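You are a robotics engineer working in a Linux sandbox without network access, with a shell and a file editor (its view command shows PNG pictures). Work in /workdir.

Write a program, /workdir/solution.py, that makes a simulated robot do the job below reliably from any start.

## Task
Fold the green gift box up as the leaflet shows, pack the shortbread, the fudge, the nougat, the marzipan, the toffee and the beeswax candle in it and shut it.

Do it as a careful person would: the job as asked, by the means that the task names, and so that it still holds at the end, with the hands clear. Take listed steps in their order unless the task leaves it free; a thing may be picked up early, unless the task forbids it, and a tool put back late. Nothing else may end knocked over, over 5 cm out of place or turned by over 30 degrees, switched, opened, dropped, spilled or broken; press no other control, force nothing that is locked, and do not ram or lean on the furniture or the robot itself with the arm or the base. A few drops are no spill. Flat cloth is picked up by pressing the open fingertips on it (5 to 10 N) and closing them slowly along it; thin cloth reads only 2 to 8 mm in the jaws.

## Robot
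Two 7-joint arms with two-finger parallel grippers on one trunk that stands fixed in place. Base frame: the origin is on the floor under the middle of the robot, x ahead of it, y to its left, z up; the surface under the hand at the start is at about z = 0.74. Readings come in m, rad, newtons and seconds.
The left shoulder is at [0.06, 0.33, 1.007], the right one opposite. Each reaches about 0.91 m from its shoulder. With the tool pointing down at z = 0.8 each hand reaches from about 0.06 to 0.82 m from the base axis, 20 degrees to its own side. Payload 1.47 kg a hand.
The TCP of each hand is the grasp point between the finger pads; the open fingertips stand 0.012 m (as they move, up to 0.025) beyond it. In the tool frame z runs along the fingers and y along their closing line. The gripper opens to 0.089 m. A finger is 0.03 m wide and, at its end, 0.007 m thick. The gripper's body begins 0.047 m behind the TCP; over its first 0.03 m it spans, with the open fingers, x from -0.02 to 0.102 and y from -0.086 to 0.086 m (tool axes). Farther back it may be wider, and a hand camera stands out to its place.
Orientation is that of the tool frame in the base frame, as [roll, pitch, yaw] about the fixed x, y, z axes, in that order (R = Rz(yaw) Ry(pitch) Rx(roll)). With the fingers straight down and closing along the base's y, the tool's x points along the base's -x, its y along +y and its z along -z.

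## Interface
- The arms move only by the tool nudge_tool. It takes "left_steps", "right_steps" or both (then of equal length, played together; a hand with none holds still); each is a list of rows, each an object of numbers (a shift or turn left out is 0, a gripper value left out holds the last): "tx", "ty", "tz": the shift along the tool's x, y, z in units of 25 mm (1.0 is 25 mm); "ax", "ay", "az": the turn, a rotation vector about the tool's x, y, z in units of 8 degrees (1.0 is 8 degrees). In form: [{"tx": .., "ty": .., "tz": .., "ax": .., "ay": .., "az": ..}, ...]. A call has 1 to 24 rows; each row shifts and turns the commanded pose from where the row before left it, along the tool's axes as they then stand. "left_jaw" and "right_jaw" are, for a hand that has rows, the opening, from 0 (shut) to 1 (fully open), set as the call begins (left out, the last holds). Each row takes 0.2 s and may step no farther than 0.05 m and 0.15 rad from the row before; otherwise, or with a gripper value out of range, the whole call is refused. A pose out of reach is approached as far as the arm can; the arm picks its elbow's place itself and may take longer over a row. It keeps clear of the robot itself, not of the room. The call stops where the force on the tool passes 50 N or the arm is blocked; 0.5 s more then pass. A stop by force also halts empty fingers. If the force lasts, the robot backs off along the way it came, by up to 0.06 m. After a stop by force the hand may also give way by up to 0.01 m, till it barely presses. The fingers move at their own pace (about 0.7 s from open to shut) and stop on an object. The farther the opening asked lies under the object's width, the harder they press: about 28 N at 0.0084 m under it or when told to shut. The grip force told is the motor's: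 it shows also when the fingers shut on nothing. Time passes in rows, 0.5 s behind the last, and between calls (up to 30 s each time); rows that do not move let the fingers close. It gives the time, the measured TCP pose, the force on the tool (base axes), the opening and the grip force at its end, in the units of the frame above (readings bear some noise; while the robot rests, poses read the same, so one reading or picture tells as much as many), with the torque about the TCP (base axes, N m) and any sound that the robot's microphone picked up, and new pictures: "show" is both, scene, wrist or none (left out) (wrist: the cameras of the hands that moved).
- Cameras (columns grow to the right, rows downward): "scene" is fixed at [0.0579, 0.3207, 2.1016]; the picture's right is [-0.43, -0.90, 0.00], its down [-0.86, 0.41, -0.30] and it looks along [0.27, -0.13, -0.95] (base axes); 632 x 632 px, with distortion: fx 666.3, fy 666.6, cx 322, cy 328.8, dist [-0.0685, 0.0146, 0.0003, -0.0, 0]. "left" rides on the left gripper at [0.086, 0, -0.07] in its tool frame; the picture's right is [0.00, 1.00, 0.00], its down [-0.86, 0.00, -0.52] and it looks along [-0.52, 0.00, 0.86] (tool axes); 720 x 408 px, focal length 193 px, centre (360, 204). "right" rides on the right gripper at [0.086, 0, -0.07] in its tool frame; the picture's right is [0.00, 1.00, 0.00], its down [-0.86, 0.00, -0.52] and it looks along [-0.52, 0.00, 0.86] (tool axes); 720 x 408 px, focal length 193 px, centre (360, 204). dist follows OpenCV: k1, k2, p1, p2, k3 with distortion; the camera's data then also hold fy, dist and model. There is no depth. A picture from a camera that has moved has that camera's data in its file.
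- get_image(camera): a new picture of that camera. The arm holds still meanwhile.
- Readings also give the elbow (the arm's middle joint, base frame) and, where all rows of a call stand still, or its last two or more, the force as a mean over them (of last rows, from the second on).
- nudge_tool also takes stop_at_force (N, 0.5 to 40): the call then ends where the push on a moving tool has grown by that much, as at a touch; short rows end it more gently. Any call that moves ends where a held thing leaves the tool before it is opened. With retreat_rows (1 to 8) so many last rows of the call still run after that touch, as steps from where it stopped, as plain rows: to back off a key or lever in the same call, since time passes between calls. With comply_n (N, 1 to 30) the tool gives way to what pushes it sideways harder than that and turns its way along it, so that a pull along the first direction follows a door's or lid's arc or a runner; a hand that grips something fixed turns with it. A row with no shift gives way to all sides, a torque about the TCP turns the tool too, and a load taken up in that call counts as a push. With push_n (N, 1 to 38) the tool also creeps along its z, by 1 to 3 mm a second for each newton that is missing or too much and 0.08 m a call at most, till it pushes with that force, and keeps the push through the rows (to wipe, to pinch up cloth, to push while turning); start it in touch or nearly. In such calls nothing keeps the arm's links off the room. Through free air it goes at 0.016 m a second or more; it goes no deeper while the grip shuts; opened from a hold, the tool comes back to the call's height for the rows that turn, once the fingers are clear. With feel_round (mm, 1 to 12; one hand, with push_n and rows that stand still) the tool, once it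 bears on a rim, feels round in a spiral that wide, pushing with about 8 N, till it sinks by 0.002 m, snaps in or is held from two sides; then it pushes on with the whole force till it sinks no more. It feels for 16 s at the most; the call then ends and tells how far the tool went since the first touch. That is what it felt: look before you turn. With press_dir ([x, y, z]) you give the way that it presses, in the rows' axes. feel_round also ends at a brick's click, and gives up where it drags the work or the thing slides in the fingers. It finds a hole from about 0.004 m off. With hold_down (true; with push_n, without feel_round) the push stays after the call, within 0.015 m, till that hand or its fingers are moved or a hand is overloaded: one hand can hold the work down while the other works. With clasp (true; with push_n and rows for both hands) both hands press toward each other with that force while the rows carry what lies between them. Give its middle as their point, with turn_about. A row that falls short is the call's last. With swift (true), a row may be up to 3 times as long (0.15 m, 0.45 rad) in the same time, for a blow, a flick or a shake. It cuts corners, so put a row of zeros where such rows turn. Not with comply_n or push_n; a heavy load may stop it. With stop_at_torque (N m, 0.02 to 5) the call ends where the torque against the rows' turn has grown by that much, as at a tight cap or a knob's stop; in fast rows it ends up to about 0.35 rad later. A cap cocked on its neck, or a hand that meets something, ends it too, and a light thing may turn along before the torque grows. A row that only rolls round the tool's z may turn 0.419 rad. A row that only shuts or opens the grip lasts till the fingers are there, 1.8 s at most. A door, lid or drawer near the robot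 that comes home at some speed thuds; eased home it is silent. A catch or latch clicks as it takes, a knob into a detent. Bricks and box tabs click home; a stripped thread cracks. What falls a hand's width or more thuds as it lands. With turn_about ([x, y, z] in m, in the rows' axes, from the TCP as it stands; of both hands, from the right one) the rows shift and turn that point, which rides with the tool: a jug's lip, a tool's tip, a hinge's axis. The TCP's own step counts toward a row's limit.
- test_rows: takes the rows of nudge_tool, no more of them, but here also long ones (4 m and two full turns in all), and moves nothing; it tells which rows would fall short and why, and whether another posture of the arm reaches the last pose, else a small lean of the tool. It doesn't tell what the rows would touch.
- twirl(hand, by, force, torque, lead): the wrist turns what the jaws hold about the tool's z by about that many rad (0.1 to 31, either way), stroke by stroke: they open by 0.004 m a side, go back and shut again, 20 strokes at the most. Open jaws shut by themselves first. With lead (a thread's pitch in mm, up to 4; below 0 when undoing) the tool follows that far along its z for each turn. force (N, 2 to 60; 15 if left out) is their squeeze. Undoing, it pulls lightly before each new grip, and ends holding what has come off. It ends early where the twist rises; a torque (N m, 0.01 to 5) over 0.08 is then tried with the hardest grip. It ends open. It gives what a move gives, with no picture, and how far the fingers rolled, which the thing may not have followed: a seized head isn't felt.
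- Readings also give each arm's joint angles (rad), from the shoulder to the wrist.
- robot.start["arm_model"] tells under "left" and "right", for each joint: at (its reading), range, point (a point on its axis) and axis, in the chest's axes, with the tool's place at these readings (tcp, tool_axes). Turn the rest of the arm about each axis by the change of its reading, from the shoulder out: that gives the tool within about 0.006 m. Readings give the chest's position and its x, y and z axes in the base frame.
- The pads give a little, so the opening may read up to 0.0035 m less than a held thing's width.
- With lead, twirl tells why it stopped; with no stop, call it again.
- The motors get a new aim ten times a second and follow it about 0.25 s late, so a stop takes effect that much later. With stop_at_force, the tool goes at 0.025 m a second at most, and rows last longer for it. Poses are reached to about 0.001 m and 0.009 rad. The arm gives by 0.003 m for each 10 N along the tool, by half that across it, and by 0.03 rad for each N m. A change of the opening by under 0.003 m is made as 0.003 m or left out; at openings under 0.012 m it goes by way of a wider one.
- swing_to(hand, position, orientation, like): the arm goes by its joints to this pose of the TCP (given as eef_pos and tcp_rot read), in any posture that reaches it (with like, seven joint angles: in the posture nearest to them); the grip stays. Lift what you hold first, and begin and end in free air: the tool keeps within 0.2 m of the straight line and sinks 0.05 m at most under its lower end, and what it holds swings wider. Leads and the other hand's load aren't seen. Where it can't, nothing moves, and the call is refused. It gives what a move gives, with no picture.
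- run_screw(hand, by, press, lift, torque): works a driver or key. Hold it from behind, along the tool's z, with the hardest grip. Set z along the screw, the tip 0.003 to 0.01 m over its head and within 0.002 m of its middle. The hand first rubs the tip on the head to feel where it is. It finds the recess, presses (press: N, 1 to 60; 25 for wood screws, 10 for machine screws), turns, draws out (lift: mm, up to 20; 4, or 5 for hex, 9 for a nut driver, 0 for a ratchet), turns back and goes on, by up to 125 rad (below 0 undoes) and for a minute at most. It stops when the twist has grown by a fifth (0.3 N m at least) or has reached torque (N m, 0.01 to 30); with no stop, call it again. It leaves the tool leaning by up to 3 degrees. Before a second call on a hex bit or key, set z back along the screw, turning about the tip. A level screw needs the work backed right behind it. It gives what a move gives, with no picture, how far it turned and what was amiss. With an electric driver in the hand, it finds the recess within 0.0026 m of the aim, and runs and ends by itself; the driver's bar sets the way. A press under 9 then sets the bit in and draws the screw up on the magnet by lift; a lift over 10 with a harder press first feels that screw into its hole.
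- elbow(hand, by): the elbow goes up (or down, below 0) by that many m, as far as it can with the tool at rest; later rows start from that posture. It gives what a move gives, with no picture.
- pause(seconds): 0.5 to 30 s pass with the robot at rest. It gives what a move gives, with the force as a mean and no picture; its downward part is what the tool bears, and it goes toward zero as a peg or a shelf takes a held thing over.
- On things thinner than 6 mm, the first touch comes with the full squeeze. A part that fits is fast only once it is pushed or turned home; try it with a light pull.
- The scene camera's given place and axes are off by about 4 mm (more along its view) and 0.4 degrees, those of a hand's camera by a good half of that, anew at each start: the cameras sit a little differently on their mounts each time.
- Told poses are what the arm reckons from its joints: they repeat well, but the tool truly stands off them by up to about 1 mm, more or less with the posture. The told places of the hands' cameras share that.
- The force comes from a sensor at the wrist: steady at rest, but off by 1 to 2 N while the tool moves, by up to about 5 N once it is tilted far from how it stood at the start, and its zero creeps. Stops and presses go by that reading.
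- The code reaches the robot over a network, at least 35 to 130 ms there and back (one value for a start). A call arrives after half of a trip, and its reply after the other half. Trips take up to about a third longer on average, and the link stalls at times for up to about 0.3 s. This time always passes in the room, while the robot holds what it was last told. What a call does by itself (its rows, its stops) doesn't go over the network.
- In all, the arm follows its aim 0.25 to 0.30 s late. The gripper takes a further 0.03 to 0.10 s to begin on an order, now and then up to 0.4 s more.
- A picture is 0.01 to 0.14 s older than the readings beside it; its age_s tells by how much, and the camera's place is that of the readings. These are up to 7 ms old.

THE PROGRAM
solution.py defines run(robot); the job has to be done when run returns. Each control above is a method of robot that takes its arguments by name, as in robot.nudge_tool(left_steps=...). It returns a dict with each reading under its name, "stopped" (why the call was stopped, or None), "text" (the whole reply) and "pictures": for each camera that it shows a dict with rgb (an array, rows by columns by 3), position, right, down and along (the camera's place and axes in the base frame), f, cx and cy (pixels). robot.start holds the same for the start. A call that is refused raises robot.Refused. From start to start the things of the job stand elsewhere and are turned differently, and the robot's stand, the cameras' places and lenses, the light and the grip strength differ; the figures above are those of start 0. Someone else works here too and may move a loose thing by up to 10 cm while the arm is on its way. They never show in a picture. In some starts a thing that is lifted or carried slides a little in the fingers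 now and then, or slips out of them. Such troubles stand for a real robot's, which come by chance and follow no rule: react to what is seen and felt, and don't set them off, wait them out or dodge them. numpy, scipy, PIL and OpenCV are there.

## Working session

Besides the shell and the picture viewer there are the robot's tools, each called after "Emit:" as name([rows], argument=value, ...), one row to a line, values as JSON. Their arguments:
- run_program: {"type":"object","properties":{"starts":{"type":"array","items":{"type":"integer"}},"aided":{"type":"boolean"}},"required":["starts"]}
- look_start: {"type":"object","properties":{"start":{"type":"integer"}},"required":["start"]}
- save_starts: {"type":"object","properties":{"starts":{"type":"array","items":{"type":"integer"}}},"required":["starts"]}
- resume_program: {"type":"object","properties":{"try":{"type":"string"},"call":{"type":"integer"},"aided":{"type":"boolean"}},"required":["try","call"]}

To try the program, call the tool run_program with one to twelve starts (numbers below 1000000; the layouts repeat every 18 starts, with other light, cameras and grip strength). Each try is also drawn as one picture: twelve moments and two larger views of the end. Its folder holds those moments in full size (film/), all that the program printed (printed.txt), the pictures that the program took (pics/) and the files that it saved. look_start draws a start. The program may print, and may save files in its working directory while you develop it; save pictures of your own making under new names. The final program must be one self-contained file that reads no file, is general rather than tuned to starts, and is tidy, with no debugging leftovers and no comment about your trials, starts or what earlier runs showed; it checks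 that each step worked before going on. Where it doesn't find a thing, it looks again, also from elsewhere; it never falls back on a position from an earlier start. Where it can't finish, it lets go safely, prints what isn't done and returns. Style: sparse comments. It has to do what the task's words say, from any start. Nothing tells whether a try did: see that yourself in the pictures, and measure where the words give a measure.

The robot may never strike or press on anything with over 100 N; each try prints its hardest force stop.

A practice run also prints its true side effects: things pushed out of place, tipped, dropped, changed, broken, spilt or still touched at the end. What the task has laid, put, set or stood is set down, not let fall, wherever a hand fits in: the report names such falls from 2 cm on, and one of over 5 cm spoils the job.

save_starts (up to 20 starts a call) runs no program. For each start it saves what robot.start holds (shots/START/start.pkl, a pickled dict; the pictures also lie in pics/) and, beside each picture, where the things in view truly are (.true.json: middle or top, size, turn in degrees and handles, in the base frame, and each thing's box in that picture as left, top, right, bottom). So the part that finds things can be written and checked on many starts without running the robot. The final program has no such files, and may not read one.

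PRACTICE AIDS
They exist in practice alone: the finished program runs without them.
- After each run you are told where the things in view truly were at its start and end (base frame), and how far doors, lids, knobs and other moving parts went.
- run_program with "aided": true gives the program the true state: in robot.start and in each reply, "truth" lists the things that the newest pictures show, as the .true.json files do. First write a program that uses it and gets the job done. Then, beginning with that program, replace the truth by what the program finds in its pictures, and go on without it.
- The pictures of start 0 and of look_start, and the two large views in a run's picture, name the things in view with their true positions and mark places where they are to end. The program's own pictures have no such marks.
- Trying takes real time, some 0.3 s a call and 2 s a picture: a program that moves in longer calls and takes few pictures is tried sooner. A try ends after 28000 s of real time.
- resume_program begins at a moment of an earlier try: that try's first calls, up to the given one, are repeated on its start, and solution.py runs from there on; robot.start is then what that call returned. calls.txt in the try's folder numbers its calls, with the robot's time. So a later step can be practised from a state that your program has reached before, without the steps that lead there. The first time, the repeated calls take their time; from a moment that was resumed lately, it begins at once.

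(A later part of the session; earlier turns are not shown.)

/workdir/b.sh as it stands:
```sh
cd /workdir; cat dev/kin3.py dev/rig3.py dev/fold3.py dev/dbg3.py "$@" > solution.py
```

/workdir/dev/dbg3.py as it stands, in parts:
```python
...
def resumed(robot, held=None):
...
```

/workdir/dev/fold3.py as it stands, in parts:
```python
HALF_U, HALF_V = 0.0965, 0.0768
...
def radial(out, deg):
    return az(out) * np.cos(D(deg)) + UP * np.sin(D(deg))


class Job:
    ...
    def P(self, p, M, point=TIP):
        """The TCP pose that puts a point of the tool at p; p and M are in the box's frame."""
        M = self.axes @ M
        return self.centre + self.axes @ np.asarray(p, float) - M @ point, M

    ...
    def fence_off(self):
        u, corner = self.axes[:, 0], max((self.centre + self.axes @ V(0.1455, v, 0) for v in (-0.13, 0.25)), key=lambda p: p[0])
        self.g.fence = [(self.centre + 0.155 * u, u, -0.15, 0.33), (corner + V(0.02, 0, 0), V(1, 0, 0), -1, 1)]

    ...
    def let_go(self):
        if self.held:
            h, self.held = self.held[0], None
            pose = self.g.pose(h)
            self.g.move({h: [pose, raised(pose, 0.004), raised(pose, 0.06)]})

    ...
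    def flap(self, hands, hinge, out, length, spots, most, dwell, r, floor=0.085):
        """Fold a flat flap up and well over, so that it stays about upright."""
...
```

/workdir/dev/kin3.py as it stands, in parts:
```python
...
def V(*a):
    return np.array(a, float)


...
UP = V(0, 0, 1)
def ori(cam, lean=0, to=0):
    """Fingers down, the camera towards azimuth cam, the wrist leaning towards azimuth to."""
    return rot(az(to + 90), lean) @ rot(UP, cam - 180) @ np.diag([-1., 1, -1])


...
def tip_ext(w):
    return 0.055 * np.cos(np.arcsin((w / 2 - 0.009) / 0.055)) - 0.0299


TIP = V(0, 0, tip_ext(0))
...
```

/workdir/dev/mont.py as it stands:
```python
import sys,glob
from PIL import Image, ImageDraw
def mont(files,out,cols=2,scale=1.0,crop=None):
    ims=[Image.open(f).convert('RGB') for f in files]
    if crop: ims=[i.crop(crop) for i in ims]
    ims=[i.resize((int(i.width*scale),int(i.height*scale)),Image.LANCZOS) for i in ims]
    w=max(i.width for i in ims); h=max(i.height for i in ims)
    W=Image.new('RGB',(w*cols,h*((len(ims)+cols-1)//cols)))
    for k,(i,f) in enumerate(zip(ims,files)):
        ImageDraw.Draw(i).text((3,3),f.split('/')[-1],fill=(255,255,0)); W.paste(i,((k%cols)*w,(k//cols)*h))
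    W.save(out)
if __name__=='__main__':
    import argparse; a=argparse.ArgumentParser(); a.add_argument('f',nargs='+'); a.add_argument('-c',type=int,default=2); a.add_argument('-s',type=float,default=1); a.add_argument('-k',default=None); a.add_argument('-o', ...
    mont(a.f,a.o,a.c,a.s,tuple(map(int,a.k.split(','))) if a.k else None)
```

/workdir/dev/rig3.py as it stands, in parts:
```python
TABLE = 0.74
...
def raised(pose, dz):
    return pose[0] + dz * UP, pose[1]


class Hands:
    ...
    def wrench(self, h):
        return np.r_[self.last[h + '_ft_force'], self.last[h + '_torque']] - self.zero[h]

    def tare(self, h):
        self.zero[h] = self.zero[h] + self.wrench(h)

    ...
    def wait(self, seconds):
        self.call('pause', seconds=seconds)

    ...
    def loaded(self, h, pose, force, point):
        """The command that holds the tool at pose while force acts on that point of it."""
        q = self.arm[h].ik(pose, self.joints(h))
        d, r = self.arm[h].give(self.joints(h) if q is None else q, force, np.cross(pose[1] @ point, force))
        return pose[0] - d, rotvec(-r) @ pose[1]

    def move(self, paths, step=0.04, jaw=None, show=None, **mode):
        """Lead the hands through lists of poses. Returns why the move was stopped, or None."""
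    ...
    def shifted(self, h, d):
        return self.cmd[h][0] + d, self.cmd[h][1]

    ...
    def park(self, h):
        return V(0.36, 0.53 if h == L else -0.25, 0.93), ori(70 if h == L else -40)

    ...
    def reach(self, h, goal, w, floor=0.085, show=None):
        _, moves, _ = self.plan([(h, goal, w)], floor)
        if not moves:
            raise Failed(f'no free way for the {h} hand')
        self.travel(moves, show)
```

Emit:
resume_program(try="031_start3", call=190, aided=true)

```text
start 3: the program ran to its end; ended at 419 s after 31 calls; force stops 2, the hardest at 57 N; side effects: gift box roll is still touched; picture: runs/034_start3/film.png
truly, at the start (base frame, m): green gift box middle [0.421, 0.12, 0.741], turned 6.0 degrees; shortbread middle [0.309, -0.157, 0.75], turned 174.0 degrees; green gift box inside top [0.421, 0.122, 0.743], turned 6.0 degrees; fudge middle [0.313, -0.075, 0.75], turned -84.0 degrees; nougat middle [0.259, -0.07, 0.75], turned -96.0 degrees; marzipan middle [0.376, -0.163, 0.749], turned 100.0 degrees; toffee middle [0.414, -0.238, 0.749], turned -97.0 degrees; beeswax candle middle [0.287, -0.229, 0.75], turned 101.0 degrees; orange flat plug middle [0.403, -0.343, 0.745], turned -95.0 degrees; brushroll leaflet middle [0.652, -0.2, 0.873], turned 85.0 degrees; orange round plug middle [0.4, -0.389, 0.746], turned -95.0 degrees; orange charging lead middle [0.303, -0.358, 0.742]; green gift box left side middle [0.301, 0.108, 0.741], turned to -0.0 degrees (shut 90.0, open 0.0); green gift box front wall middle [0.431, 0.02, 0.741], turned to -0.0 degrees (shut 90.0, open 0.0); green gift box left front ear middle [0.311, 0.006, 0.741], turned to -0.0 degrees (shut 90.0, open 0.0);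 green gift box inner wall middle [0.437, -0.034, 0.741], turned to -0.0 degrees (shut 90.0, open 0.0)
truly, at the end (base frame, m): green gift box middle [0.394, 0.111, 0.741], turned 6.0 degrees; shortbread middle [0.309, -0.157, 0.75], turned 174.0 degrees; fudge middle [0.306, -0.078, 0.75], turned -76.0 degrees; nougat middle [0.259, -0.07, 0.75], turned -96.0 degrees; marzipan middle [0.376, -0.163, 0.749], turned 100.0 degrees; toffee middle [0.414, -0.238, 0.749], turned -97.0 degrees; beeswax candle middle [0.287, -0.229, 0.75], turned 101.0 degrees; green gift box wall top middle [0.402, 0.038, 0.79], turned to 88.9 degrees (shut 90.0, open 0.0); green gift box front wall middle [0.402, 0.034, 0.766], turned to 89.4 degrees (shut 90.0, open 0.0); green gift box inner wall middle [0.401, 0.041, 0.766], turned to 90.2 degrees (shut 90.0, open 0.0); green gift box lid flap middle [0.384, 0.208, 0.92], turned to 92.9 degrees (shut 90.0, open 0.0); green gift box left side middle [0.298, 0.101, 0.766], turned to 89.2 degrees (shut 90.0, open 0.0); green gift box right side middle [0.49, 0.121, 0.766], turned to 89.2 degrees (shut 90.0, open 0.0); green gift box lid middle [0.383, 0.224, 0.848], turned to 39.5 degrees (shut 90.0, open 0.0); green gift box left lid wing middle [0.294, 0.196, 0.852], turned to 94.7 degrees (shut 90.0, open 0.0); green gift box right lid wing middle [0.475, 0.215, 0.852], turned to 94.2 degrees (shut 90.0, open 0.0)
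truly, parts that move: green gift box left side turns from 90 (shut) to 0 (open) degrees: -0 at the start, -0 to 89.2 on the way, 89.2 at the end; green gift box front wall turns from 90 (shut) to 0 (open) degrees: -0 at the start, -0 to 89.6 on the way, 89.4 at the end; green gift box left front ear turns from 90 (shut) to 0 (open) degrees: -0 at the start, -0 to -0 on the way, -0 at the end; green gift box inner wall turns from 90 (shut) to 0 (open) degrees: -0 at the start, -0 to 101.1 on the way, 90.2 at the end; green gift box back wall turns from 90 (shut) to 0 (open) degrees: 38.2 at the start, 34.2 to 90.6 on the way, 90.5 at the end; green gift box lid turns from 90 (shut) to 0 (open) degrees: 0 at the start, -1.1 to 73.1 on the way, 39.5 at the end; green gift box lid flap turns from 90 (shut) to 0 (open) degrees: 93.9 at the start, 92.9 to 94.1 on the way, 92.9 at the end; green gift box left back ear turns from 90 (shut) to 0 (open) degrees: 84.2 at the start, 83.9 to 84.7 on the way, 83.9 at the end
```

```bash
cd /workdir; cat runs/034_start3/log.txt | cut -c1-200; cat runs/034_start3/printed.txt | tail -3
```

```text
resync [-2.1  0.7 -0.2] [-0.002 -0.004 -0.001]
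#7 down t=383.9 r p=[ -0.6 -62.7  75.5] F=[0.2 0.1 0.5]  wt=78 iw=101 fw=90 ls=89 rs=89 lbe=84 rbe=85 bw=39 lf=94
#8 down t=386.0 r p=[ -2.9 -72.4  51.2] F=[-4.7  1.1 23.1]  wt=80 iw=99 fw=90 ls=89 rs=89 lbe=84 rbe=85 bw=39 lf=94
box moved [0.7 0.1 0. ] 7.0 0 [0.389, 0.115, 0.742]
#9 down t=387.0 r p=[ -3.6 -72.3  50.7] F=[-3.8  1.5 31.3]  wt=84 iw=96 fw=90 ls=89 rs=89 lbe=84 rbe=85 bw=39 lf=94
box moved [0. 0. 0.] 7.0 0 [0.389, 0.115, 0.742]
#10 down t=388.1 r p=[ -3.7 -72.1  50.6] F=[-5.   2.  39.1]  wt=86 iw=95 fw=90 ls=89 rs=89 lbe=85 rbe=85 bw=39 lf=94
box moved [0. 0. 0.] 7.0 0 [0.389, 0.115, 0.742]
#11 up t=390.3 r p=[ -0.4 -73.2  69.9] F=[ 0.1 -0.1  0.1]  wt=86 iw=93 fw=89 ls=89 rs=89 rbe=85 lbe=84 bw=34
box moved [0. 0. 0.] 7.0 0 [0.389, 0.115, 0.741]
#13 hold t=393.4 r p=[ -1.  -78.5  49.2] F=[0.7 0.2 9.3]  wt=86 fw=89 iw=93 ls=89 rs=89 rbe=85 lbe=84 bw=34
box moved [0. 0. 0.] 7.0 0 [0.389, 0.115, 0.741]
#15 behind t=397.2 l p=[  0.1 222.1  80.3] F=[-0.  -0.3 -0.4]  wt=86 lf=94 fw=89 iw=93 lid=-1 rlw=94 llw=95 ls=89
#17 push (90, 42, 0.117) t=403.5 l p=[ -0.4  -0.4 137.1] F=[0.3 1.2 0.5]  wt=86 lid=40 fw=90 iw=93 lf=94 rlw=94 llw=95 bw=90
#17  t=403.5 r p=[ -1.  -88.3  45. ] F=[ 0.2 -2.1  9.7]  wt=86 lid=40 fw=90 iw=93 lf=94 rlw=94 llw=95 bw=90
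#18 push (90, 55, 0.119) t=404.8 l p=[ -0.2 -19.9 118.3] F=[0.5 0.8 0.6]  wt=86 lid=54 fw=89 iw=93 lf=94 rlw=94 llw=95 bw=90
#18  t=404.8 r p=[ -0.9 -87.9  45. ] F=[ 0.4 -1.3  9.5]  wt=86 lid=54 fw=89 iw=93 lf=94 rlw=94 llw=95 bw=90
#19 push (90, 65, 0.121) t=405.8 l p=[ -0.2 -30.3 104.8] F=[0.7 0.7 1.2]  wt=86 lid=64 lf=94 fw=89 iw=93 rlw=94 llw=95 bw=90
#19  t=405.8 r p=[ -0.8 -87.4  45.4] F=[ 0.9 -0.1  9. ]  wt=86 lid=64 lf=94 fw=89 iw=93 rlw=94 llw=95 bw=90
#20 push (90, 72, 0.123) t=406.7 l p=[  0.3 -37.3  95.1] F=[-0.3  0.5  1.3]  wt=86 lf=94 lid=71 fw=89 iw=93 rlw=94 llw=95 bw=90
#20  t=406.7 r p=[ -0.8 -87.4  45.4] F=[1.  0.2 9.1]  wt=86 lf=94 lid=71 fw=89 iw=93 rlw=94 llw=95 bw=90
#21 push (90, 78, 0.124) t=407.5 l p=[  0.2 -38.7  91.6] F=[-5.2  6.9 16.4]  wt=86 lf=94 lid=73 fw=89 iw=93 rlw=94 llw=95 bw=91
#21  t=407.5 r p=[ -0.8 -87.5  45.4] F=[ 1.1 -0.5  8.9]  wt=86 lf=94 lid=73 fw=89 iw=93 rlw=94 llw=95 bw=91
#22 push (90, 84, 0.125) t=408.4 l p=[  3.2 -40.9  91.1] F=[-10.   10.9  37.4]  wt=88 lf=94 lid=73 fw=89 iw=92 rlw=94 llw=95 bw=91
#22  t=408.4 r p=[  0.2 -89.5  45.2] F=[ 2.5 -2.7  8.8]  wt=88 lf=94 lid=73 fw=89 iw=92 rlw=94 llw=95 bw=91
   stopped: stopped in row 1 (left hand): the force on the tool passed its limit at 57 N (the readings are from after the stop); the commanded pose is now the mea
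#23 push (90, 88, 0.125) t=409.4 l p=[  3.6 -41.4  91.6] F=[-2.   1.2  5.5]  wt=88 lf=93 lid=73 fw=89 iw=91 rlw=94 llw=95 bw=90
#23  t=409.4 r p=[  1.  -90.5  45.3] F=[-1.9 -2.6  4.6]  wt=88 lf=93 lid=73 fw=89 iw=91 rlw=94 llw=95 bw=90
   stopped: stopped in row 3 (left hand): the force on the tool passed its limit at 54 N (the readings are from after the stop); the commanded pose is now the mea
#24 push (90, 92, 0.125) t=410.8 l p=[  4.3 -42.3  91.5] F=[-0.6  0.3  4.1]  wt=89 lf=93 lid=73 fw=89 iw=90 rlw=94 llw=95 bw=90
#24  t=410.8 r p=[  1.6 -91.   45.5] F=[-0.2 -1.5  1.8]  wt=89 lf=93 lid=73 fw=89 iw=90 rlw=94 llw=95 bw=90
#26 off t=415.6 l p=[  3.7 -41.5 171.3] F=[-0.  -0.1 -0.1]  wt=89 fw=89 iw=90 lf=93 ls=89 rs=89 lid=40 llw=95 rlw=94
#28  t=419.1 l p=[  3.7 -41.7 171. ] F=[ 0.1 -0.3  0.2]  wt=89 fw=89 iw=90 lf=93 ls=89 rs=89 lid=40 llw=95 rlw=94
```

```bash
cd /workdir; sed -n '204,208p' runs/034_start3/calls.txt; cat > dev/e22.py <<'E'


def shut(j):
    g = j.g
    M = ori(270, 30, 270); pt = V(0.001, 0, TIP[2])
    pose = j.P(V(0.0, -0.0783, 0.051), M, pt)
    g.move({R: [raised(pose, 0.02), raised(pose, 0.004)]}); g.tare(R)
    g.move({R: [pose, g.loaded(R, pose, 12 * UP, pt)]}, step=0.004, show='wrist'); j.rep(R, 'hold', pt); j.true()
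    N = ori(90, 30, 90); pt = V(-0.015, 0, TIP[2])
    hinge = V(0, HALF_V, 0.0015)
    def C(bw, lid, s, gap=0):
        pt = V(-0.015 if bw + lid < 150 else 0.015, 0, TIP[2])
        return j.P(hinge + 0.0483 * radial(90, bw) + (s - 0.03 * (bw + lid >= 150)) * radial(90, bw + lid) + (0.0015 + gap) * radial(90, bw + lid - 90), N, pt)
    g.reach(L, raised(C(38, 0, 0.17, 0.03), 0.05), 0, 0.17)
    g.move({L: [C(38, 0, 0.17, 0.03), C(38, 0, 0.115, 0.025)]}, step=0.02, show='wrist'); j.rep(L, 'behind', pt)
    for A in ([(45, 1, 0.115, 0.008), (60, 4, 0.115), (75, 8, 0.115), (90, 12, 0.115), (90, 25, 0.115), (90, 42, 0.117), (90, 55, 0.119)],
              [(90, 65, 0.119)], [(90, 72, 0.119)], [(90, 78, 0.119)], 0, [(90, 84, 0.119)], [(90, 88, 0.119)], [(90, 92, 0.119)]):
        if A == 0:
            p = g.pose(R)
            g.move({R: [p, (p[0] + j.axes @ V(0, -0.004, 0.003), p[1]), (p[0] + j.axes @ V(0, -0.025, 0.005), p[1])]}, step=0.008, show='wrist'); j.rep(R, 'back'); j.true()
            continue
        g.move({L: [C(*a) for a in A], R: [g.cmd[R]]}, step=0.012, show='wrist'); j.rep(L, f'push {A[-1]}', pt); j.rep(R, '')
        if g.wrench(L)[2] > 20: break
    g.wait(2)
    g.move({L: [raised(g.cmd[L], 0.08)], R: [g.cmd[R]]}, step=0.01, show='both'); j.rep(L, 'off', pt)
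    g.wait(2); g.move({R: [g.cmd[R]]}, show='wrist'); j.rep(L, '', pt)


def run(robot):
    j = resumed(robot); g = j.g
    c = j.centre; j.centre = V(.421, .12, TABLE); j.fence_off(); j.centre = c; g.jaw = {L: 0, R: 0}
    shut(j)
E
sh b.sh dev/e22.py
```

```text
204 390.3 s nudge_tool
205 391.9 s nudge_tool
206 393.4 s nudge_tool
207 395.4 s nudge_tool
208 397.2 s nudge_tool
```

Emit:
resume_program(try="034_start3", call=204, aided=true)

```text
start 3: the program ran to its end; ended at 419 s after 20 calls; force stops 0; side effects: gift box lid is still touched; picture: runs/035_start3/film.png
truly, at the start (base frame, m): green gift box middle [0.421, 0.12, 0.741], turned 6.0 degrees; shortbread middle [0.309, -0.157, 0.75], turned 174.0 degrees; green gift box inside top [0.421, 0.122, 0.743], turned 6.0 degrees; fudge middle [0.313, -0.075, 0.75], turned -84.0 degrees; nougat middle [0.259, -0.07, 0.75], turned -96.0 degrees; marzipan middle [0.376, -0.163, 0.749], turned 100.0 degrees; toffee middle [0.414, -0.238, 0.749], turned -97.0 degrees; beeswax candle middle [0.287, -0.229, 0.75], turned 101.0 degrees; orange flat plug middle [0.403, -0.343, 0.745], turned -95.0 degrees; brushroll leaflet middle [0.652, -0.2, 0.873], turned 85.0 degrees; orange round plug middle [0.4, -0.389, 0.746], turned -95.0 degrees; orange charging lead middle [0.303, -0.358, 0.742]; green gift box left side middle [0.301, 0.108, 0.741], turned to -0.0 degrees (shut 90.0, open 0.0); green gift box front wall middle [0.431, 0.02, 0.741], turned to -0.0 degrees (shut 90.0, open 0.0); green gift box left front ear middle [0.311, 0.006, 0.741], turned to -0.0 degrees (shut 90.0, open 0.0); green gift box inner wall middle [0.437, -0.034, 0.741], turned to -0.0 degrees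 (shut 90.0, open 0.0)
truly, at the end (base frame, m): green gift box middle [0.39, 0.108, 0.741], turned 7.0 degrees; shortbread middle [0.309, -0.157, 0.75], turned 174.0 degrees; fudge middle [0.306, -0.078, 0.75], turned -76.0 degrees; nougat middle [0.259, -0.07, 0.75], turned -96.0 degrees; marzipan middle [0.376, -0.163, 0.749], turned 100.0 degrees; beeswax candle middle [0.287, -0.229, 0.75], turned 101.0 degrees; green gift box wall top middle [0.398, 0.035, 0.79], turned to 85.8 degrees (shut 90.0, open 0.0); green gift box lid flap middle [0.394, 0.071, 0.863], turned to 93.8 degrees (shut 90.0, open 0.0); green gift box front wall middle [0.399, 0.032, 0.766], turned to 89.4 degrees (shut 90.0, open 0.0); green gift box inner wall middle [0.398, 0.039, 0.766], turned to 93.3 degrees (shut 90.0, open 0.0); green gift box lid middle [0.386, 0.137, 0.834], turned to 60.4 degrees (shut 90.0, open 0.0); green gift box right lid wing middle [0.478, 0.134, 0.822], turned to 94.0 degrees (shut 90.0, open 0.0); green gift box left lid wing middle [0.298, 0.112, 0.822], turned to 94.4 degrees (shut 90.0, open 0.0); green gift box right side middle [0.486, 0.12, 0.766], turned to 89.3 degrees (shut 90.0, open 0.0); green gift box left side middle [0.293, 0.096, 0.766], turned to 89.3 degrees (shut 90.0, open 0.0); green gift box back wall middle [0.38, 0.188, 0.765], turned to 80.3 degrees (shut 90.0, open 0.0)
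truly, parts that move: green gift box left side turns from 90 (shut) to 0 (open) degrees: -0 at the start, -0 to 89.3 on the way, 89.3 at the end; green gift box front wall turns from 90 (shut) to 0 (open) degrees: -0 at the start, -0 to 89.6 on the way, 89.4 at the end; green gift box left front ear turns from 90 (shut) to 0 (open) degrees: -0 at the start, -0 to -0 on the way, -0 at the end; green gift box inner wall turns from 90 (shut) to 0 (open) degrees: -0 at the start, -0 to 93.3 on the way, 93.3 at the end; green gift box back wall turns from 90 (shut) to 0 (open) degrees: 38.2 at the start, 34.2 to 90.5 on the way, 80.3 at the end; green gift box lid turns from 90 (shut) to 0 (open) degrees: 0 at the start, -1.1 to 90.8 on the way, 60.4 at the end; green gift box lid flap turns from 90 (shut) to 0 (open) degrees: 93.9 at the start, 93.8 to 100.3 on the way, 93.8 at the end; green gift box left back ear turns from 90 (shut) to 0 (open) degrees: 84.2 at the start, 83.9 to 84.7 on the way, 83.9 at the end
```

```bash
cd /workdir; cat runs/035_start3/log.txt | cut -c1-200; cat runs/035_start3/printed.txt | tail -3
```

```text
#2 hold t=393.5 r p=[ -0.8 -79.4  48.8] F=[-0.4 -0.9  8.7]  wt=86 fw=89 iw=93 ls=89 rs=89 rbe=85 lbe=84 bw=34
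box moved [0. 0. 0.] 7.0 0 [0.389, 0.115, 0.741]
#4 behind t=397.4 l p=[  0.3 221.9  82.1] F=[ 0.   0.3 -0.4]  wt=86 lf=94 fw=89 iw=93 lid=-1 rlw=94 llw=95 ls=89
#6 push (90, 55, 0.119) t=404.2 l p=[  0.8 -19.9 119.3] F=[-0.3  1.1  0.3]  wt=86 lid=54 fw=89 iw=93 lf=94 rlw=94 llw=95 bw=90
#6  t=404.2 r p=[ -0.9 -79.1  49. ] F=[-0.5 -1.4  8.5]  wt=86 lid=54 fw=89 iw=93 lf=94 rlw=94 llw=95 bw=90
#7 push (90, 65, 0.119) t=405.3 l p=[  0.1 -29.  104.5] F=[-0.3  1.4  1.2]  wt=86 lf=94 lid=64 fw=89 iw=93 rlw=94 llw=95 bw=90
#7  t=405.3 r p=[ -0.9 -78.5  49. ] F=[-0.1 -0.3  8.4]  wt=86 lf=94 lid=64 fw=89 iw=93 rlw=94 llw=95 bw=90
#8 push (90, 72, 0.119) t=406.1 l p=[  0.8 -32.9  95.1] F=[-1.7  1.6  3.4]  wt=86 lf=100 lid=70 fw=89 iw=93 rlw=94 llw=95 bw=90
#8  t=406.1 r p=[ -0.9 -78.6  49. ] F=[-0.1 -0.8  8.3]  wt=86 lf=100 lid=70 fw=89 iw=93 rlw=94 llw=95 bw=90
#9 push (90, 78, 0.119) t=407.0 l p=[  0.6 -35.8  85.1] F=[-0.3  0.7  2. ]  wt=86 lf=100 lid=77 fw=89 iw=93 rlw=94 llw=95 bw=90
#9  t=407.0 r p=[ -0.8 -78.7  49. ] F=[-0.3 -0.9  8.5]  wt=86 lf=100 lid=77 fw=89 iw=93 rlw=94 llw=95 bw=90
#10 back t=408.6 r p=[  -0.4 -104.5   54.3] F=[-0.3  0.   0. ]  lid=77 wt=86 lf=97 fw=89 iw=93 rlw=94 llw=95 bw=90
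box moved [0. 0. 0.] 7.0 0 [0.389, 0.115, 0.741]
#11 push (90, 84, 0.119) t=409.4 l p=[  0.7 -37.   76.2] F=[-0.2  0.2  0.8]  lid=83 wt=86 lf=96 fw=89 iw=93 rlw=94 llw=95 bw=90
#11  t=409.4 r p=[  -0.2 -104.2   54.5] F=[-0.3  0.   0. ]  lid=83 wt=86 lf=96 fw=89 iw=93 rlw=94 llw=95 bw=90
#12 push (90, 88, 0.119) t=410.3 l p=[  0.4 -38.3  69.7] F=[-0.3  0.5  0.9]  lid=87 wt=86 lf=94 fw=89 iw=93 rlw=94 llw=95 bw=90
#12  t=410.3 r p=[  -0.2 -104.2   54.5] F=[-0.4  0.2 -0.1]  lid=87 wt=86 lf=94 fw=89 iw=93 rlw=94 llw=95 bw=90
#13 push (90, 92, 0.119) t=411.1 l p=[  0.5 -38.4  64.4] F=[-0.2  0.   1.8]  lid=90 wt=86 fw=89 iw=93 lf=94 rlw=94 bw=90 llw=95
#13  t=411.1 r p=[  -0.2 -104.2   54.5] F=[-0.4  0.1  0. ]  lid=90 wt=86 fw=89 iw=93 lf=94 rlw=94 bw=90 llw=95
#15 off t=415.9 l p=[  0.8 -37.5 143.9] F=[-0.2  0.1  0.2]  wt=86 lf=94 fw=89 iw=93 lid=60 rlw=94 llw=95 rs=89 ls=89 bw=80
#17  t=419.4 l p=[  0.7 -37.5 143.4] F=[0.  0.2 0.2]  wt=86 lf=94 fw=89 iw=93 lid=60 rlw=94 llw=94 rs=89 ls=89 bw=80
```

```bash
cd /workdir; tail -7 runs/035_start3/calls.txt; cat > dev/e23.py <<'E'


def run(robot):
    j = resumed(robot); g = j.g
    g.jaw = {L: 0, R: 0}; pt = V(0.015, 0, TIP[2])
    for k in range(5):
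        g.move({L: [g.shifted(L, -0.003 * UP)], R: [g.cmd[R]]}, step=0.012, show='wrist'); j.rep(L, f'press', pt)
        if g.wrench(L)[2] > 25: break
    g.wait(2)
    g.move({L: [raised(g.cmd[L], 0.02)], R: [g.cmd[R]]}, step=0.005, show='both'); j.rep(L, 'off', pt)
    g.move({L: [raised(g.cmd[L], 0.05)], R: [g.cmd[R]]}, step=0.01, show='both'); j.rep(L, 'off', pt)
E
sh b.sh dev/e23.py
```

```text
218 409.4 s nudge_tool
219 410.3 s nudge_tool
220 411.1 s nudge_tool
221 413.7 s pause
222 415.9 s nudge_tool
223 418.6 s pause
224 419.4 s nudge_tool
```

Emit:
resume_program(try="035_start3", call=220, aided=true)

```text
start 3: the program ran to its end; ended at 422 s after 11 calls; force stops 0; side effects: gift box lid is still touched; picture: runs/036_start3/film.png
truly, at the start (base frame, m): green gift box middle [0.421, 0.12, 0.741], turned 6.0 degrees; shortbread middle [0.309, -0.157, 0.75], turned 174.0 degrees; green gift box inside top [0.421, 0.122, 0.743], turned 6.0 degrees; fudge middle [0.313, -0.075, 0.75], turned -84.0 degrees; nougat middle [0.259, -0.07, 0.75], turned -96.0 degrees; marzipan middle [0.376, -0.163, 0.749], turned 100.0 degrees; toffee middle [0.414, -0.238, 0.749], turned -97.0 degrees; beeswax candle middle [0.287, -0.229, 0.75], turned 101.0 degrees; orange flat plug middle [0.403, -0.343, 0.745], turned -95.0 degrees; brushroll leaflet middle [0.652, -0.2, 0.873], turned 85.0 degrees; orange round plug middle [0.4, -0.389, 0.746], turned -95.0 degrees; orange charging lead middle [0.303, -0.358, 0.742]; green gift box left side middle [0.301, 0.108, 0.741], turned to -0.0 degrees (shut 90.0, open 0.0); green gift box front wall middle [0.431, 0.02, 0.741], turned to -0.0 degrees (shut 90.0, open 0.0); green gift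 box left front ear middle [0.311, 0.006, 0.741], turned to -0.0 degrees (shut 90.0, open 0.0); green gift box inner wall middle [0.437, -0.034, 0.741], turned to -0.0 degrees (shut 90.0, open 0.0)
truly, at the end (base frame, m): green gift box middle [0.389, 0.114, 0.741], turned 7.0 degrees; shortbread middle [0.309, -0.157, 0.75], turned 174.0 degrees; fudge middle [0.306, -0.078, 0.75], turned -76.0 degrees; nougat middle [0.259, -0.07, 0.75], turned -96.0 degrees; marzipan middle [0.376, -0.163, 0.749], turned 100.0 degrees; beeswax candle middle [0.287, -0.229, 0.75], turned 101.0 degrees; green gift box wall top middle [0.398, 0.041, 0.79], turned to 85.8 degrees (shut 90.0, open 0.0); green gift box lid flap middle [0.395, 0.063, 0.842], turned to 93.9 degrees (shut 90.0, open 0.0); green gift box lid middle [0.387, 0.133, 0.825], turned to 66.8 degrees (shut 90.0, open 0.0); green gift box front wall middle [0.399, 0.038, 0.766], turned to 89.4 degrees (shut 90.0, open 0.0); green gift box inner wall middle [0.398, 0.045, 0.766], turned to 93.3 degrees (shut 90.0, open 0.0); green gift box right lid wing middle [0.478, 0.133, 0.81], turned to 94.2 degrees (shut 90.0, open 0.0); green gift box left lid wing middle [0.298, 0.111, 0.81], turned to 94.7 degrees (shut 90.0, open 0.0); green gift box back wall middle [0.379, 0.193, 0.766], turned to 83.5 degrees (shut 90.0, open 0.0); green gift box right side middle [0.485, 0.126, 0.766], turned to 89.5 degrees (shut 90.0, open 0.0); green gift box left side middle [0.293, 0.102, 0.766], turned to 89.5 degrees (shut 90.0, open 0.0)
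truly, parts that move: green gift box left side turns from 90 (shut) to 0 (open) degrees: -0 at the start, -0 to 89.5 on the way, 89.5 at the end; green gift box front wall turns from 90 (shut) to 0 (open) degrees: -0 at the start, -0 to 89.4 on the way, 89.4 at the end; green gift box left front ear turns from 90 (shut) to 0 (open) degrees: -0 at the start, -0 to -0 on the way, -0 at the end; green gift box inner wall turns from 90 (shut) to 0 (open) degrees: -0 at the start, -0 to 93.3 on the way, 93.3 at the end; green gift box wall top turns from 90 (shut) to 0 (open) degrees: 85.8 at the start, 85.8 to 85.8 on the way, 85.8 at the end; green gift box right side turns from 90 (shut) to 0 (open) degrees: 89.1 at the start, 89.1 to 89.5 on the way, 89.5 at the end; green gift box right back ear turns from 90 (shut) to 0 (open) degrees: 84.9 at the start, 84.8 to 84.9 on the way, 84.8 at the end; green gift box left back ear turns from 90 (shut) to 0 (open) degrees: 83.9 at the start, 83.9 to 83.9 on the way, 83.9 at the end
```

```bash
cd /workdir; cat runs/036_start3/log.txt | cut -c1-200; cat runs/036_start3/printed.txt | tail -3; python dev/mont.py $(ls runs/036_start3/pics/*t.png | tail -8) -c 2 -s 0.95
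```

```text
#1 press t=412.3 l p=[  0.8 -11.4  46.6] F=[-0.7 -0.2  2.8]  lid=92 wt=86 fw=89 iw=93 bw=90 llw=95 rs=89 ls=89
#2 press t=413.1 l p=[  0.8 -11.4  46.3] F=[-3.5  1.4 10. ]  lid=92 wt=86 fw=89 iw=93 bw=90 llw=95 rs=90 ls=90
#3 press t=414.0 l p=[  0.8 -11.4  46.1] F=[-6.3  2.9 17.9]  lid=92 wt=86 fw=89 iw=93 bw=90 rlw=94 llw=95 rs=90 ls=90
#4 press t=414.8 l p=[  0.8 -11.3  46. ] F=[-8.2  4.2 22.9]  lid=92 wt=86 fw=89 iw=93 bw=91 llw=95 rs=90 ls=90
#5 press t=416.5 l p=[  0.9 -11.4  45.9] F=[-10.9   5.6  30.8]  lid=92 wt=86 fw=89 iw=93 bw=91 llw=95 rs=90 ls=90
#7 off t=420.5 l p=[  0.6 -11.2  53.3] F=[-0.1 -0.5  0.7]  lid=88 wt=86 fw=89 lf=94 iw=93 rlw=94 llw=95 bw=90 rs=90 ls=90
#8 off t=422.2 l p=[  0.7 -10.8 103.4] F=[-0.2 -0.5  0. ]  wt=86 lf=94 lid=67 fw=89 iw=93 rlw=94 llw=95 bw=84 rs=90 ls=90
```

View /workdir/pics/m.png

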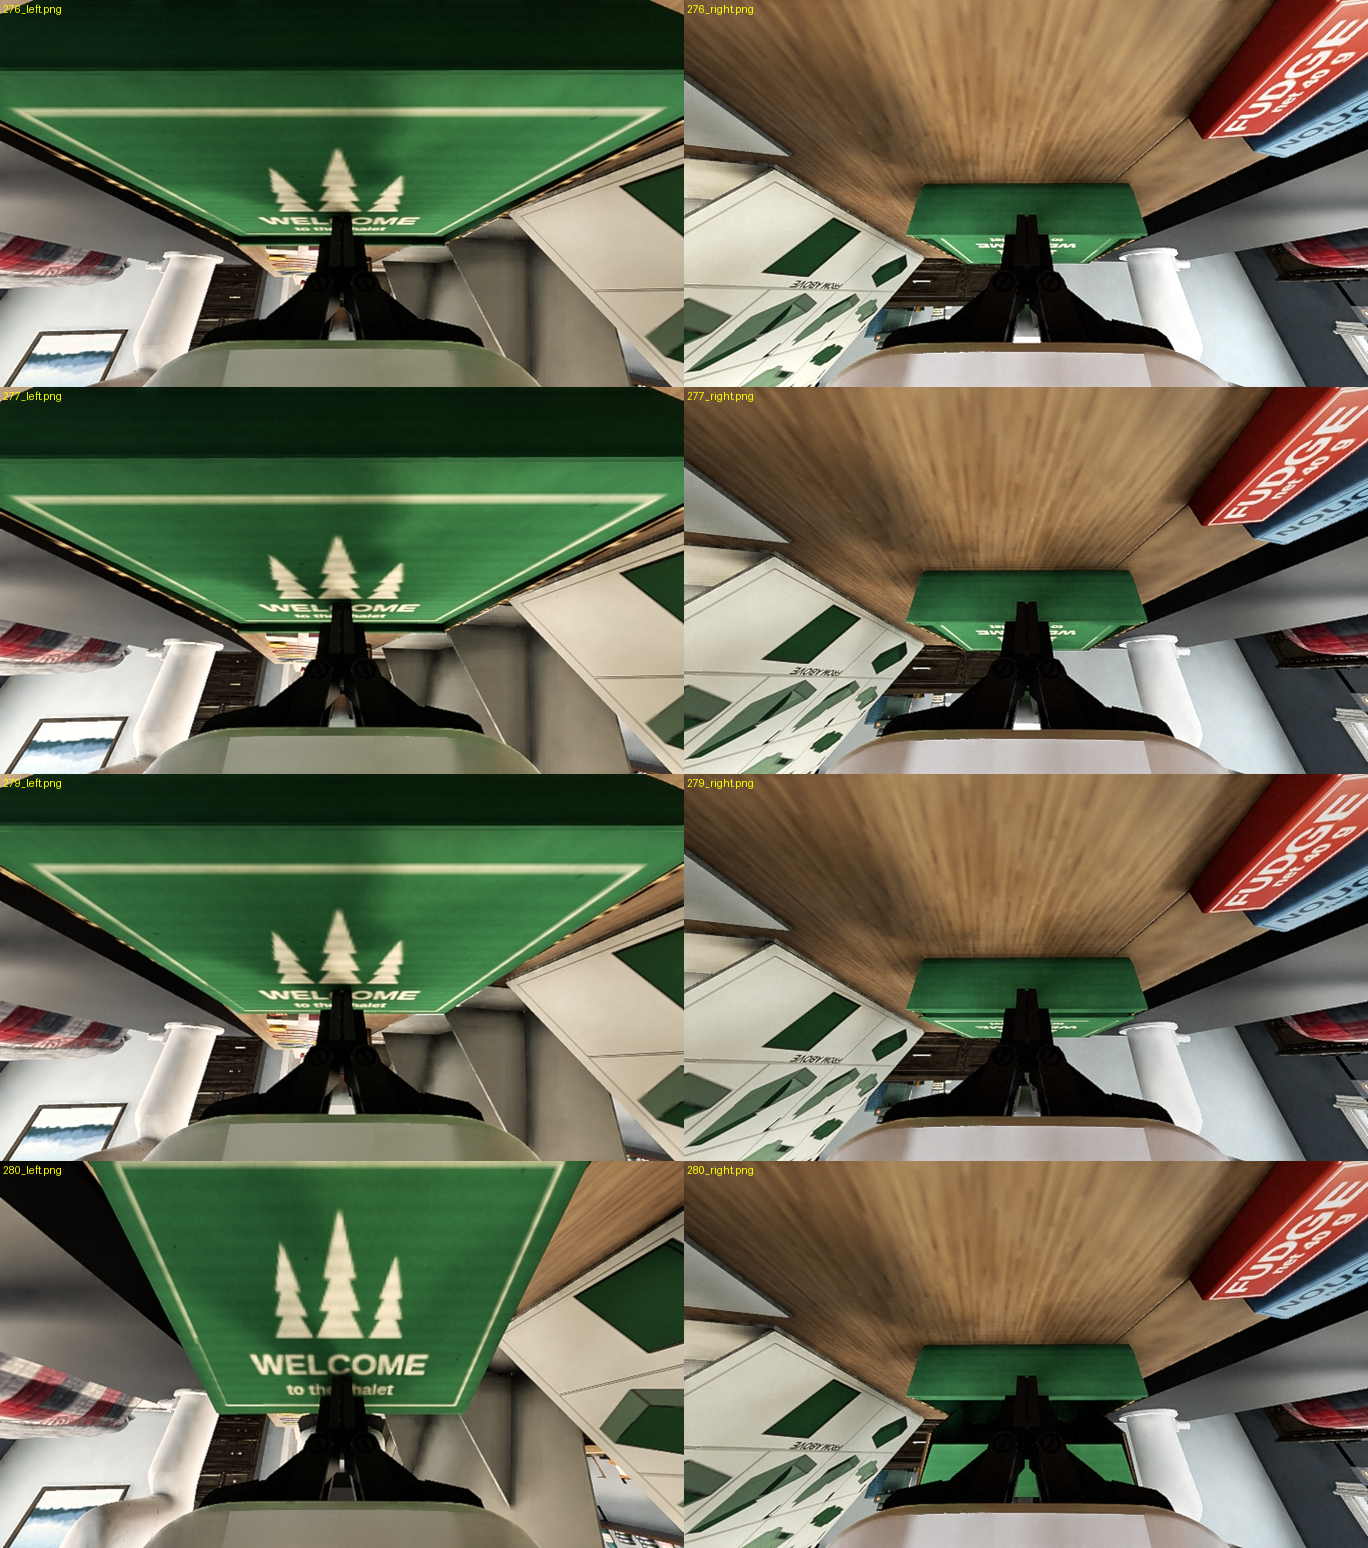

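```bash
cd /workdir; sed -n '172,175p' runs/031_start3/calls.txt; cat > dev/e24.py <<'E'


def tray_down(j):
    g = j.g
    j.let_go()
    g.reach(L, g.park(L), 0, 0.12)
    M = ori(270, 5, 270); pt = TIP
    hinge = V(0, HALF_V, 0.0015)
    W = lambda a, gap=0: j.P(hinge + 0.1503 * radial(270, a) + (0.0494 + gap) * radial(270, a + 90), M, pt)
    g.move({R: [raised(g.cmd[R], 0.1)]})
    g.reach(R, W(38, 0.03), 0, 0.17)
    g.move({R: [W(a) for a in (38, 30, 20, 10)]}, step=0.012, show='wrist'); j.rep(R, 'down', pt)
    g.move({R: [W(0), W(0, 0.02)]}, step=0.006, show='both'); j.rep(R, 'up', pt); j.true()


def shut(j):
    g = j.g
    M = ori(270, 30, 270); pt = V(-0.009, 0, TIP[2])
    pose = j.P(V(0.0, -0.0783, 0.051), M, pt)
    g.move({R: [raised(pose, 0.02), raised(pose, 0.004)]}); g.tare(R)
    g.move({R: [pose, g.loaded(R, pose, 12 * UP, pt)]}, step=0.004, show='wrist'); j.rep(R, 'hold', pt); j.true()
    w = 0.085
    N = ori(0, 30, 90); sg = np.sign(N[1, 1])
    front, rear = V(0, -sg * (w / 2 + 0.005), tip_ext(w)), V(0, sg * w / 2, tip_ext(w))
    hinge = V(0, HALF_V, 0.0015)
    def C(bw, lid, s, gap=0):
        return j.P(hinge + 0.0483 * radial(90, bw) + s * radial(90, bw + lid) + (0.0015 + gap) * radial(90, bw + lid - 90), N, front)
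    g.reach(L, raised(C(38, 0, 0.19, 0.05), 0.05), w, 0.17)
    g.move({L: [C(38, 0, 0.19, 0.05), C(38, 0, 0.13, 0.03)]}, step=0.02, show='wrist'); j.rep(L, 'behind', front)
    for A in ([(45, 1, 0.13, 0.012), (60, 4, 0.125, 0.004), (75, 8, 0.12)], [(90, 12, 0.11), (90, 25, 0.1), (90, 42, 0.09), (90, 55, 0.085)]):
        g.move({L: [C(*a) for a in A], R: [g.cmd[R]]}, step=0.012, show='wrist'); j.rep(L, f'push {A[-1]}', front); j.rep(R, '')
    cradle = lambda z: j.P(V(0, 0.079, z), N, rear)
    g.move({L: [j.P(V(0, 0.083, 0.052), N, rear), cradle(0.041)], R: [g.cmd[R]]}, step=0.005, show='wrist'); j.rep(L, 'cradle', rear); j.true()
    p = g.pose(R)
    M = ori(270, 8, 270); corner = V(-0.015, 0, TIP[2])
    K = lambda v, z: j.P(V(0, v, z), M, corner)
    g.move({R: [p, (p[0] + j.axes @ V(0, -0.004, 0.002), p[1]), (p[0] + j.axes @ V(0, -0.025, 0.005), p[1]), K(-0.105, 0.085)], L: [g.cmd[L]]}, step=0.008, show='wrist'); j.rep(R, 'outside', corner); j.true()
    for v, z in ((-0.092, 0.083), (-0.083, 0.068), (-0.075, 0.06), (-0.065, 0.056)):
        g.move({R: [K(v, z)], L: [g.cmd[L]]}, step=0.005, show='wrist'); j.rep(R, 'fold', corner); j.true()
    for z in (0.033, 0.024):
        g.move({L: [cradle(z)], R: [g.cmd[R]]}, step=0.005, show='wrist'); j.rep(L, 'down', rear); j.true()
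    g.move({R: [K(-0.085, 0.056)], L: [g.cmd[L]]}, step=0.008, show='wrist'); j.rep(R, 'away', corner); j.true()
    g.move({R: [K(-0.085, 0.095), K(-0.045, 0.095), K(-0.045, 0.05)], L: [g.cmd[L]]}, step=0.01, show='wrist'); j.rep(R, 'home', corner); j.true()
    g.move({R: [K(-0.045, 0.048)], L: [g.cmd[L]]}, step=0.01, show='wrist'); j.rep(R, 'home', corner); j.true()
    g.move({L: [g.shifted(L, j.axes @ V(0, 0.02, 0.07))], R: [g.cmd[R]]}, step=0.01, show='wrist'); j.rep(L, 'off', rear)
    g.move({R: [g.shifted(R, j.axes @ V(0, -0.02, 0.07))], L: [g.cmd[L]]}, step=0.01, show='wrist'); j.rep(R, 'off', corner)
    g.wait(5); g.move({R: [g.cmd[R]], L: [g.cmd[L]]}, show='both'); j.rep(L, '', pt)


def run(robot):
    j = resumed(robot, (L, (0.03, 0.2))); g = j.g
    c = j.centre; j.centre = V(.421, .12, TABLE); j.fence_off(); j.centre = c; g.jaw[R] = 0
    spots = {R: [(0.0, 0.17), (-0.03, 0.16), (0.0, 0.15)], L: [(0.0, 0.2), (0.03, 0.2)]}
    j.flap([L], V(0, 0.269, 0), 90, 0.041, spots, 100, 0.5, 0.028, 0.17); j.true()
    tray_down(j)
    shut(j)
E
sh b.sh dev/e24.py
```

```text
172 323.6 s pause
173 327.1 s nudge_tool
174 328.9 s nudge_tool
175 334.0 s nudge_tool
```

Emit:
resume_program(try="031_start3", call=173, aided=true)

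```text
start 3: the program ran to its end; ended at 426 s after 48 calls; force stops 0; side effects: none; picture: runs/037_start3/film.png
truly, at the start (base frame, m): green gift box middle [0.421, 0.12, 0.741], turned 6.0 degrees; shortbread middle [0.309, -0.157, 0.75], turned 174.0 degrees; green gift box inside top [0.421, 0.122, 0.743], turned 6.0 degrees; fudge middle [0.313, -0.075, 0.75], turned -84.0 degrees; nougat middle [0.259, -0.07, 0.75], turned -96.0 degrees; marzipan middle [0.376, -0.163, 0.749], turned 100.0 degrees; toffee middle [0.414, -0.238, 0.749], turned -97.0 degrees; beeswax candle middle [0.287, -0.229, 0.75], turned 101.0 degrees; orange flat plug middle [0.403, -0.343, 0.745], turned -95.0 degrees; brushroll leaflet middle [0.652, -0.2, 0.873], turned 85.0 degrees; orange round plug middle [0.4, -0.389, 0.746], turned -95.0 degrees; orange charging lead middle [0.303, -0.358, 0.742]; green gift box left side middle [0.301, 0.108, 0.741], turned to -0.0 degrees (shut 90.0, open 0.0); green gift box front wall middle [0.431, 0.02, 0.741], turned to -0.0 degrees (shut 90.0, open 0.0); green gift box left front ear middle [0.311, 0.006, 0.741], turned to -0.0 degrees (shut 90.0, open 0.0); green gift box inner wall middle [0.437, -0.034, 0.741], turned to -0.0 degrees (shut 90.0, open 0.0)
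truly, at the end (base frame, m): green gift box middle [0.39, 0.118, 0.741], turned 7.0 degrees; shortbread middle [0.309, -0.157, 0.75], turned 174.0 degrees; green gift box inside top [0.389, 0.119, 0.743], turned 7.0 degrees; fudge middle [0.306, -0.078, 0.75], turned -76.0 degrees; nougat middle [0.259, -0.07, 0.75], turned -96.0 degrees; marzipan middle [0.376, -0.163, 0.749], turned 100.0 degrees; toffee middle [0.414, -0.238, 0.749], turned -97.0 degrees; beeswax candle middle [0.287, -0.229, 0.75], turned 101.0 degrees; green gift box wall top middle [0.399, 0.045, 0.79], turned to 80.3 degrees (shut 90.0, open 0.0); green gift box lid middle [0.389, 0.125, 0.79], turned to 92.0 degrees (shut 90.0, open 0.0); green gift box back wall middle [0.38, 0.195, 0.766], turned to 87.3 degrees (shut 90.0, open 0.0); green gift box lid flap middle [0.398, 0.052, 0.771], turned to 86.1 degrees (shut 90.0, open 0.0); green gift box inner wall middle [0.399, 0.048, 0.767], turned to 100.1 degrees (shut 90.0, open 0.0); green gift box front wall middle [0.399, 0.041, 0.766], turned to 89.6 degrees (shut 90.0, open 0.0); green gift box right back ear middle [0.449, 0.199, 0.766], turned to 89.4 degrees (shut 90.0, open 0.0); green gift box right front ear middle [0.466, 0.053, 0.766], turned to 89.6 degrees (shut 90.0, open 0.0)
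truly, parts that move: green gift box left side turns from 90 (shut) to 0 (open) degrees: -0 at the start, -0 to 88.7 on the way, 88.6 at the end; green gift box front wall turns from 90 (shut) to 0 (open) degrees: -0 at the start, -0 to 90.5 on the way, 89.6 at the end; green gift box left front ear turns from 90 (shut) to 0 (open) degrees: -0 at the start, -0 to -0 on the way, -0 at the end; green gift box inner wall turns from 90 (shut) to 0 (open) degrees: -0 at the start, -0 to 101.1 on the way, 100.1 at the end; green gift box back wall turns from 90 (shut) to 0 (open) degrees: 38.4 at the start, 38.2 to 90.5 on the way, 87.3 at the end; green gift box right back ear turns from 90 (shut) to 0 (open) degrees: 84.9 at the start, 84.8 to 90 on the way, 89.4 at the end; green gift box left back ear turns from 90 (shut) to 0 (open) degrees: 84.2 at the start, 84.2 to 90 on the way, 89.5 at the end; green gift box lid turns from 90 (shut) to 0 (open) degrees: 0.6 at the start, -0 to 92.1 on the way, 92 at the end
```

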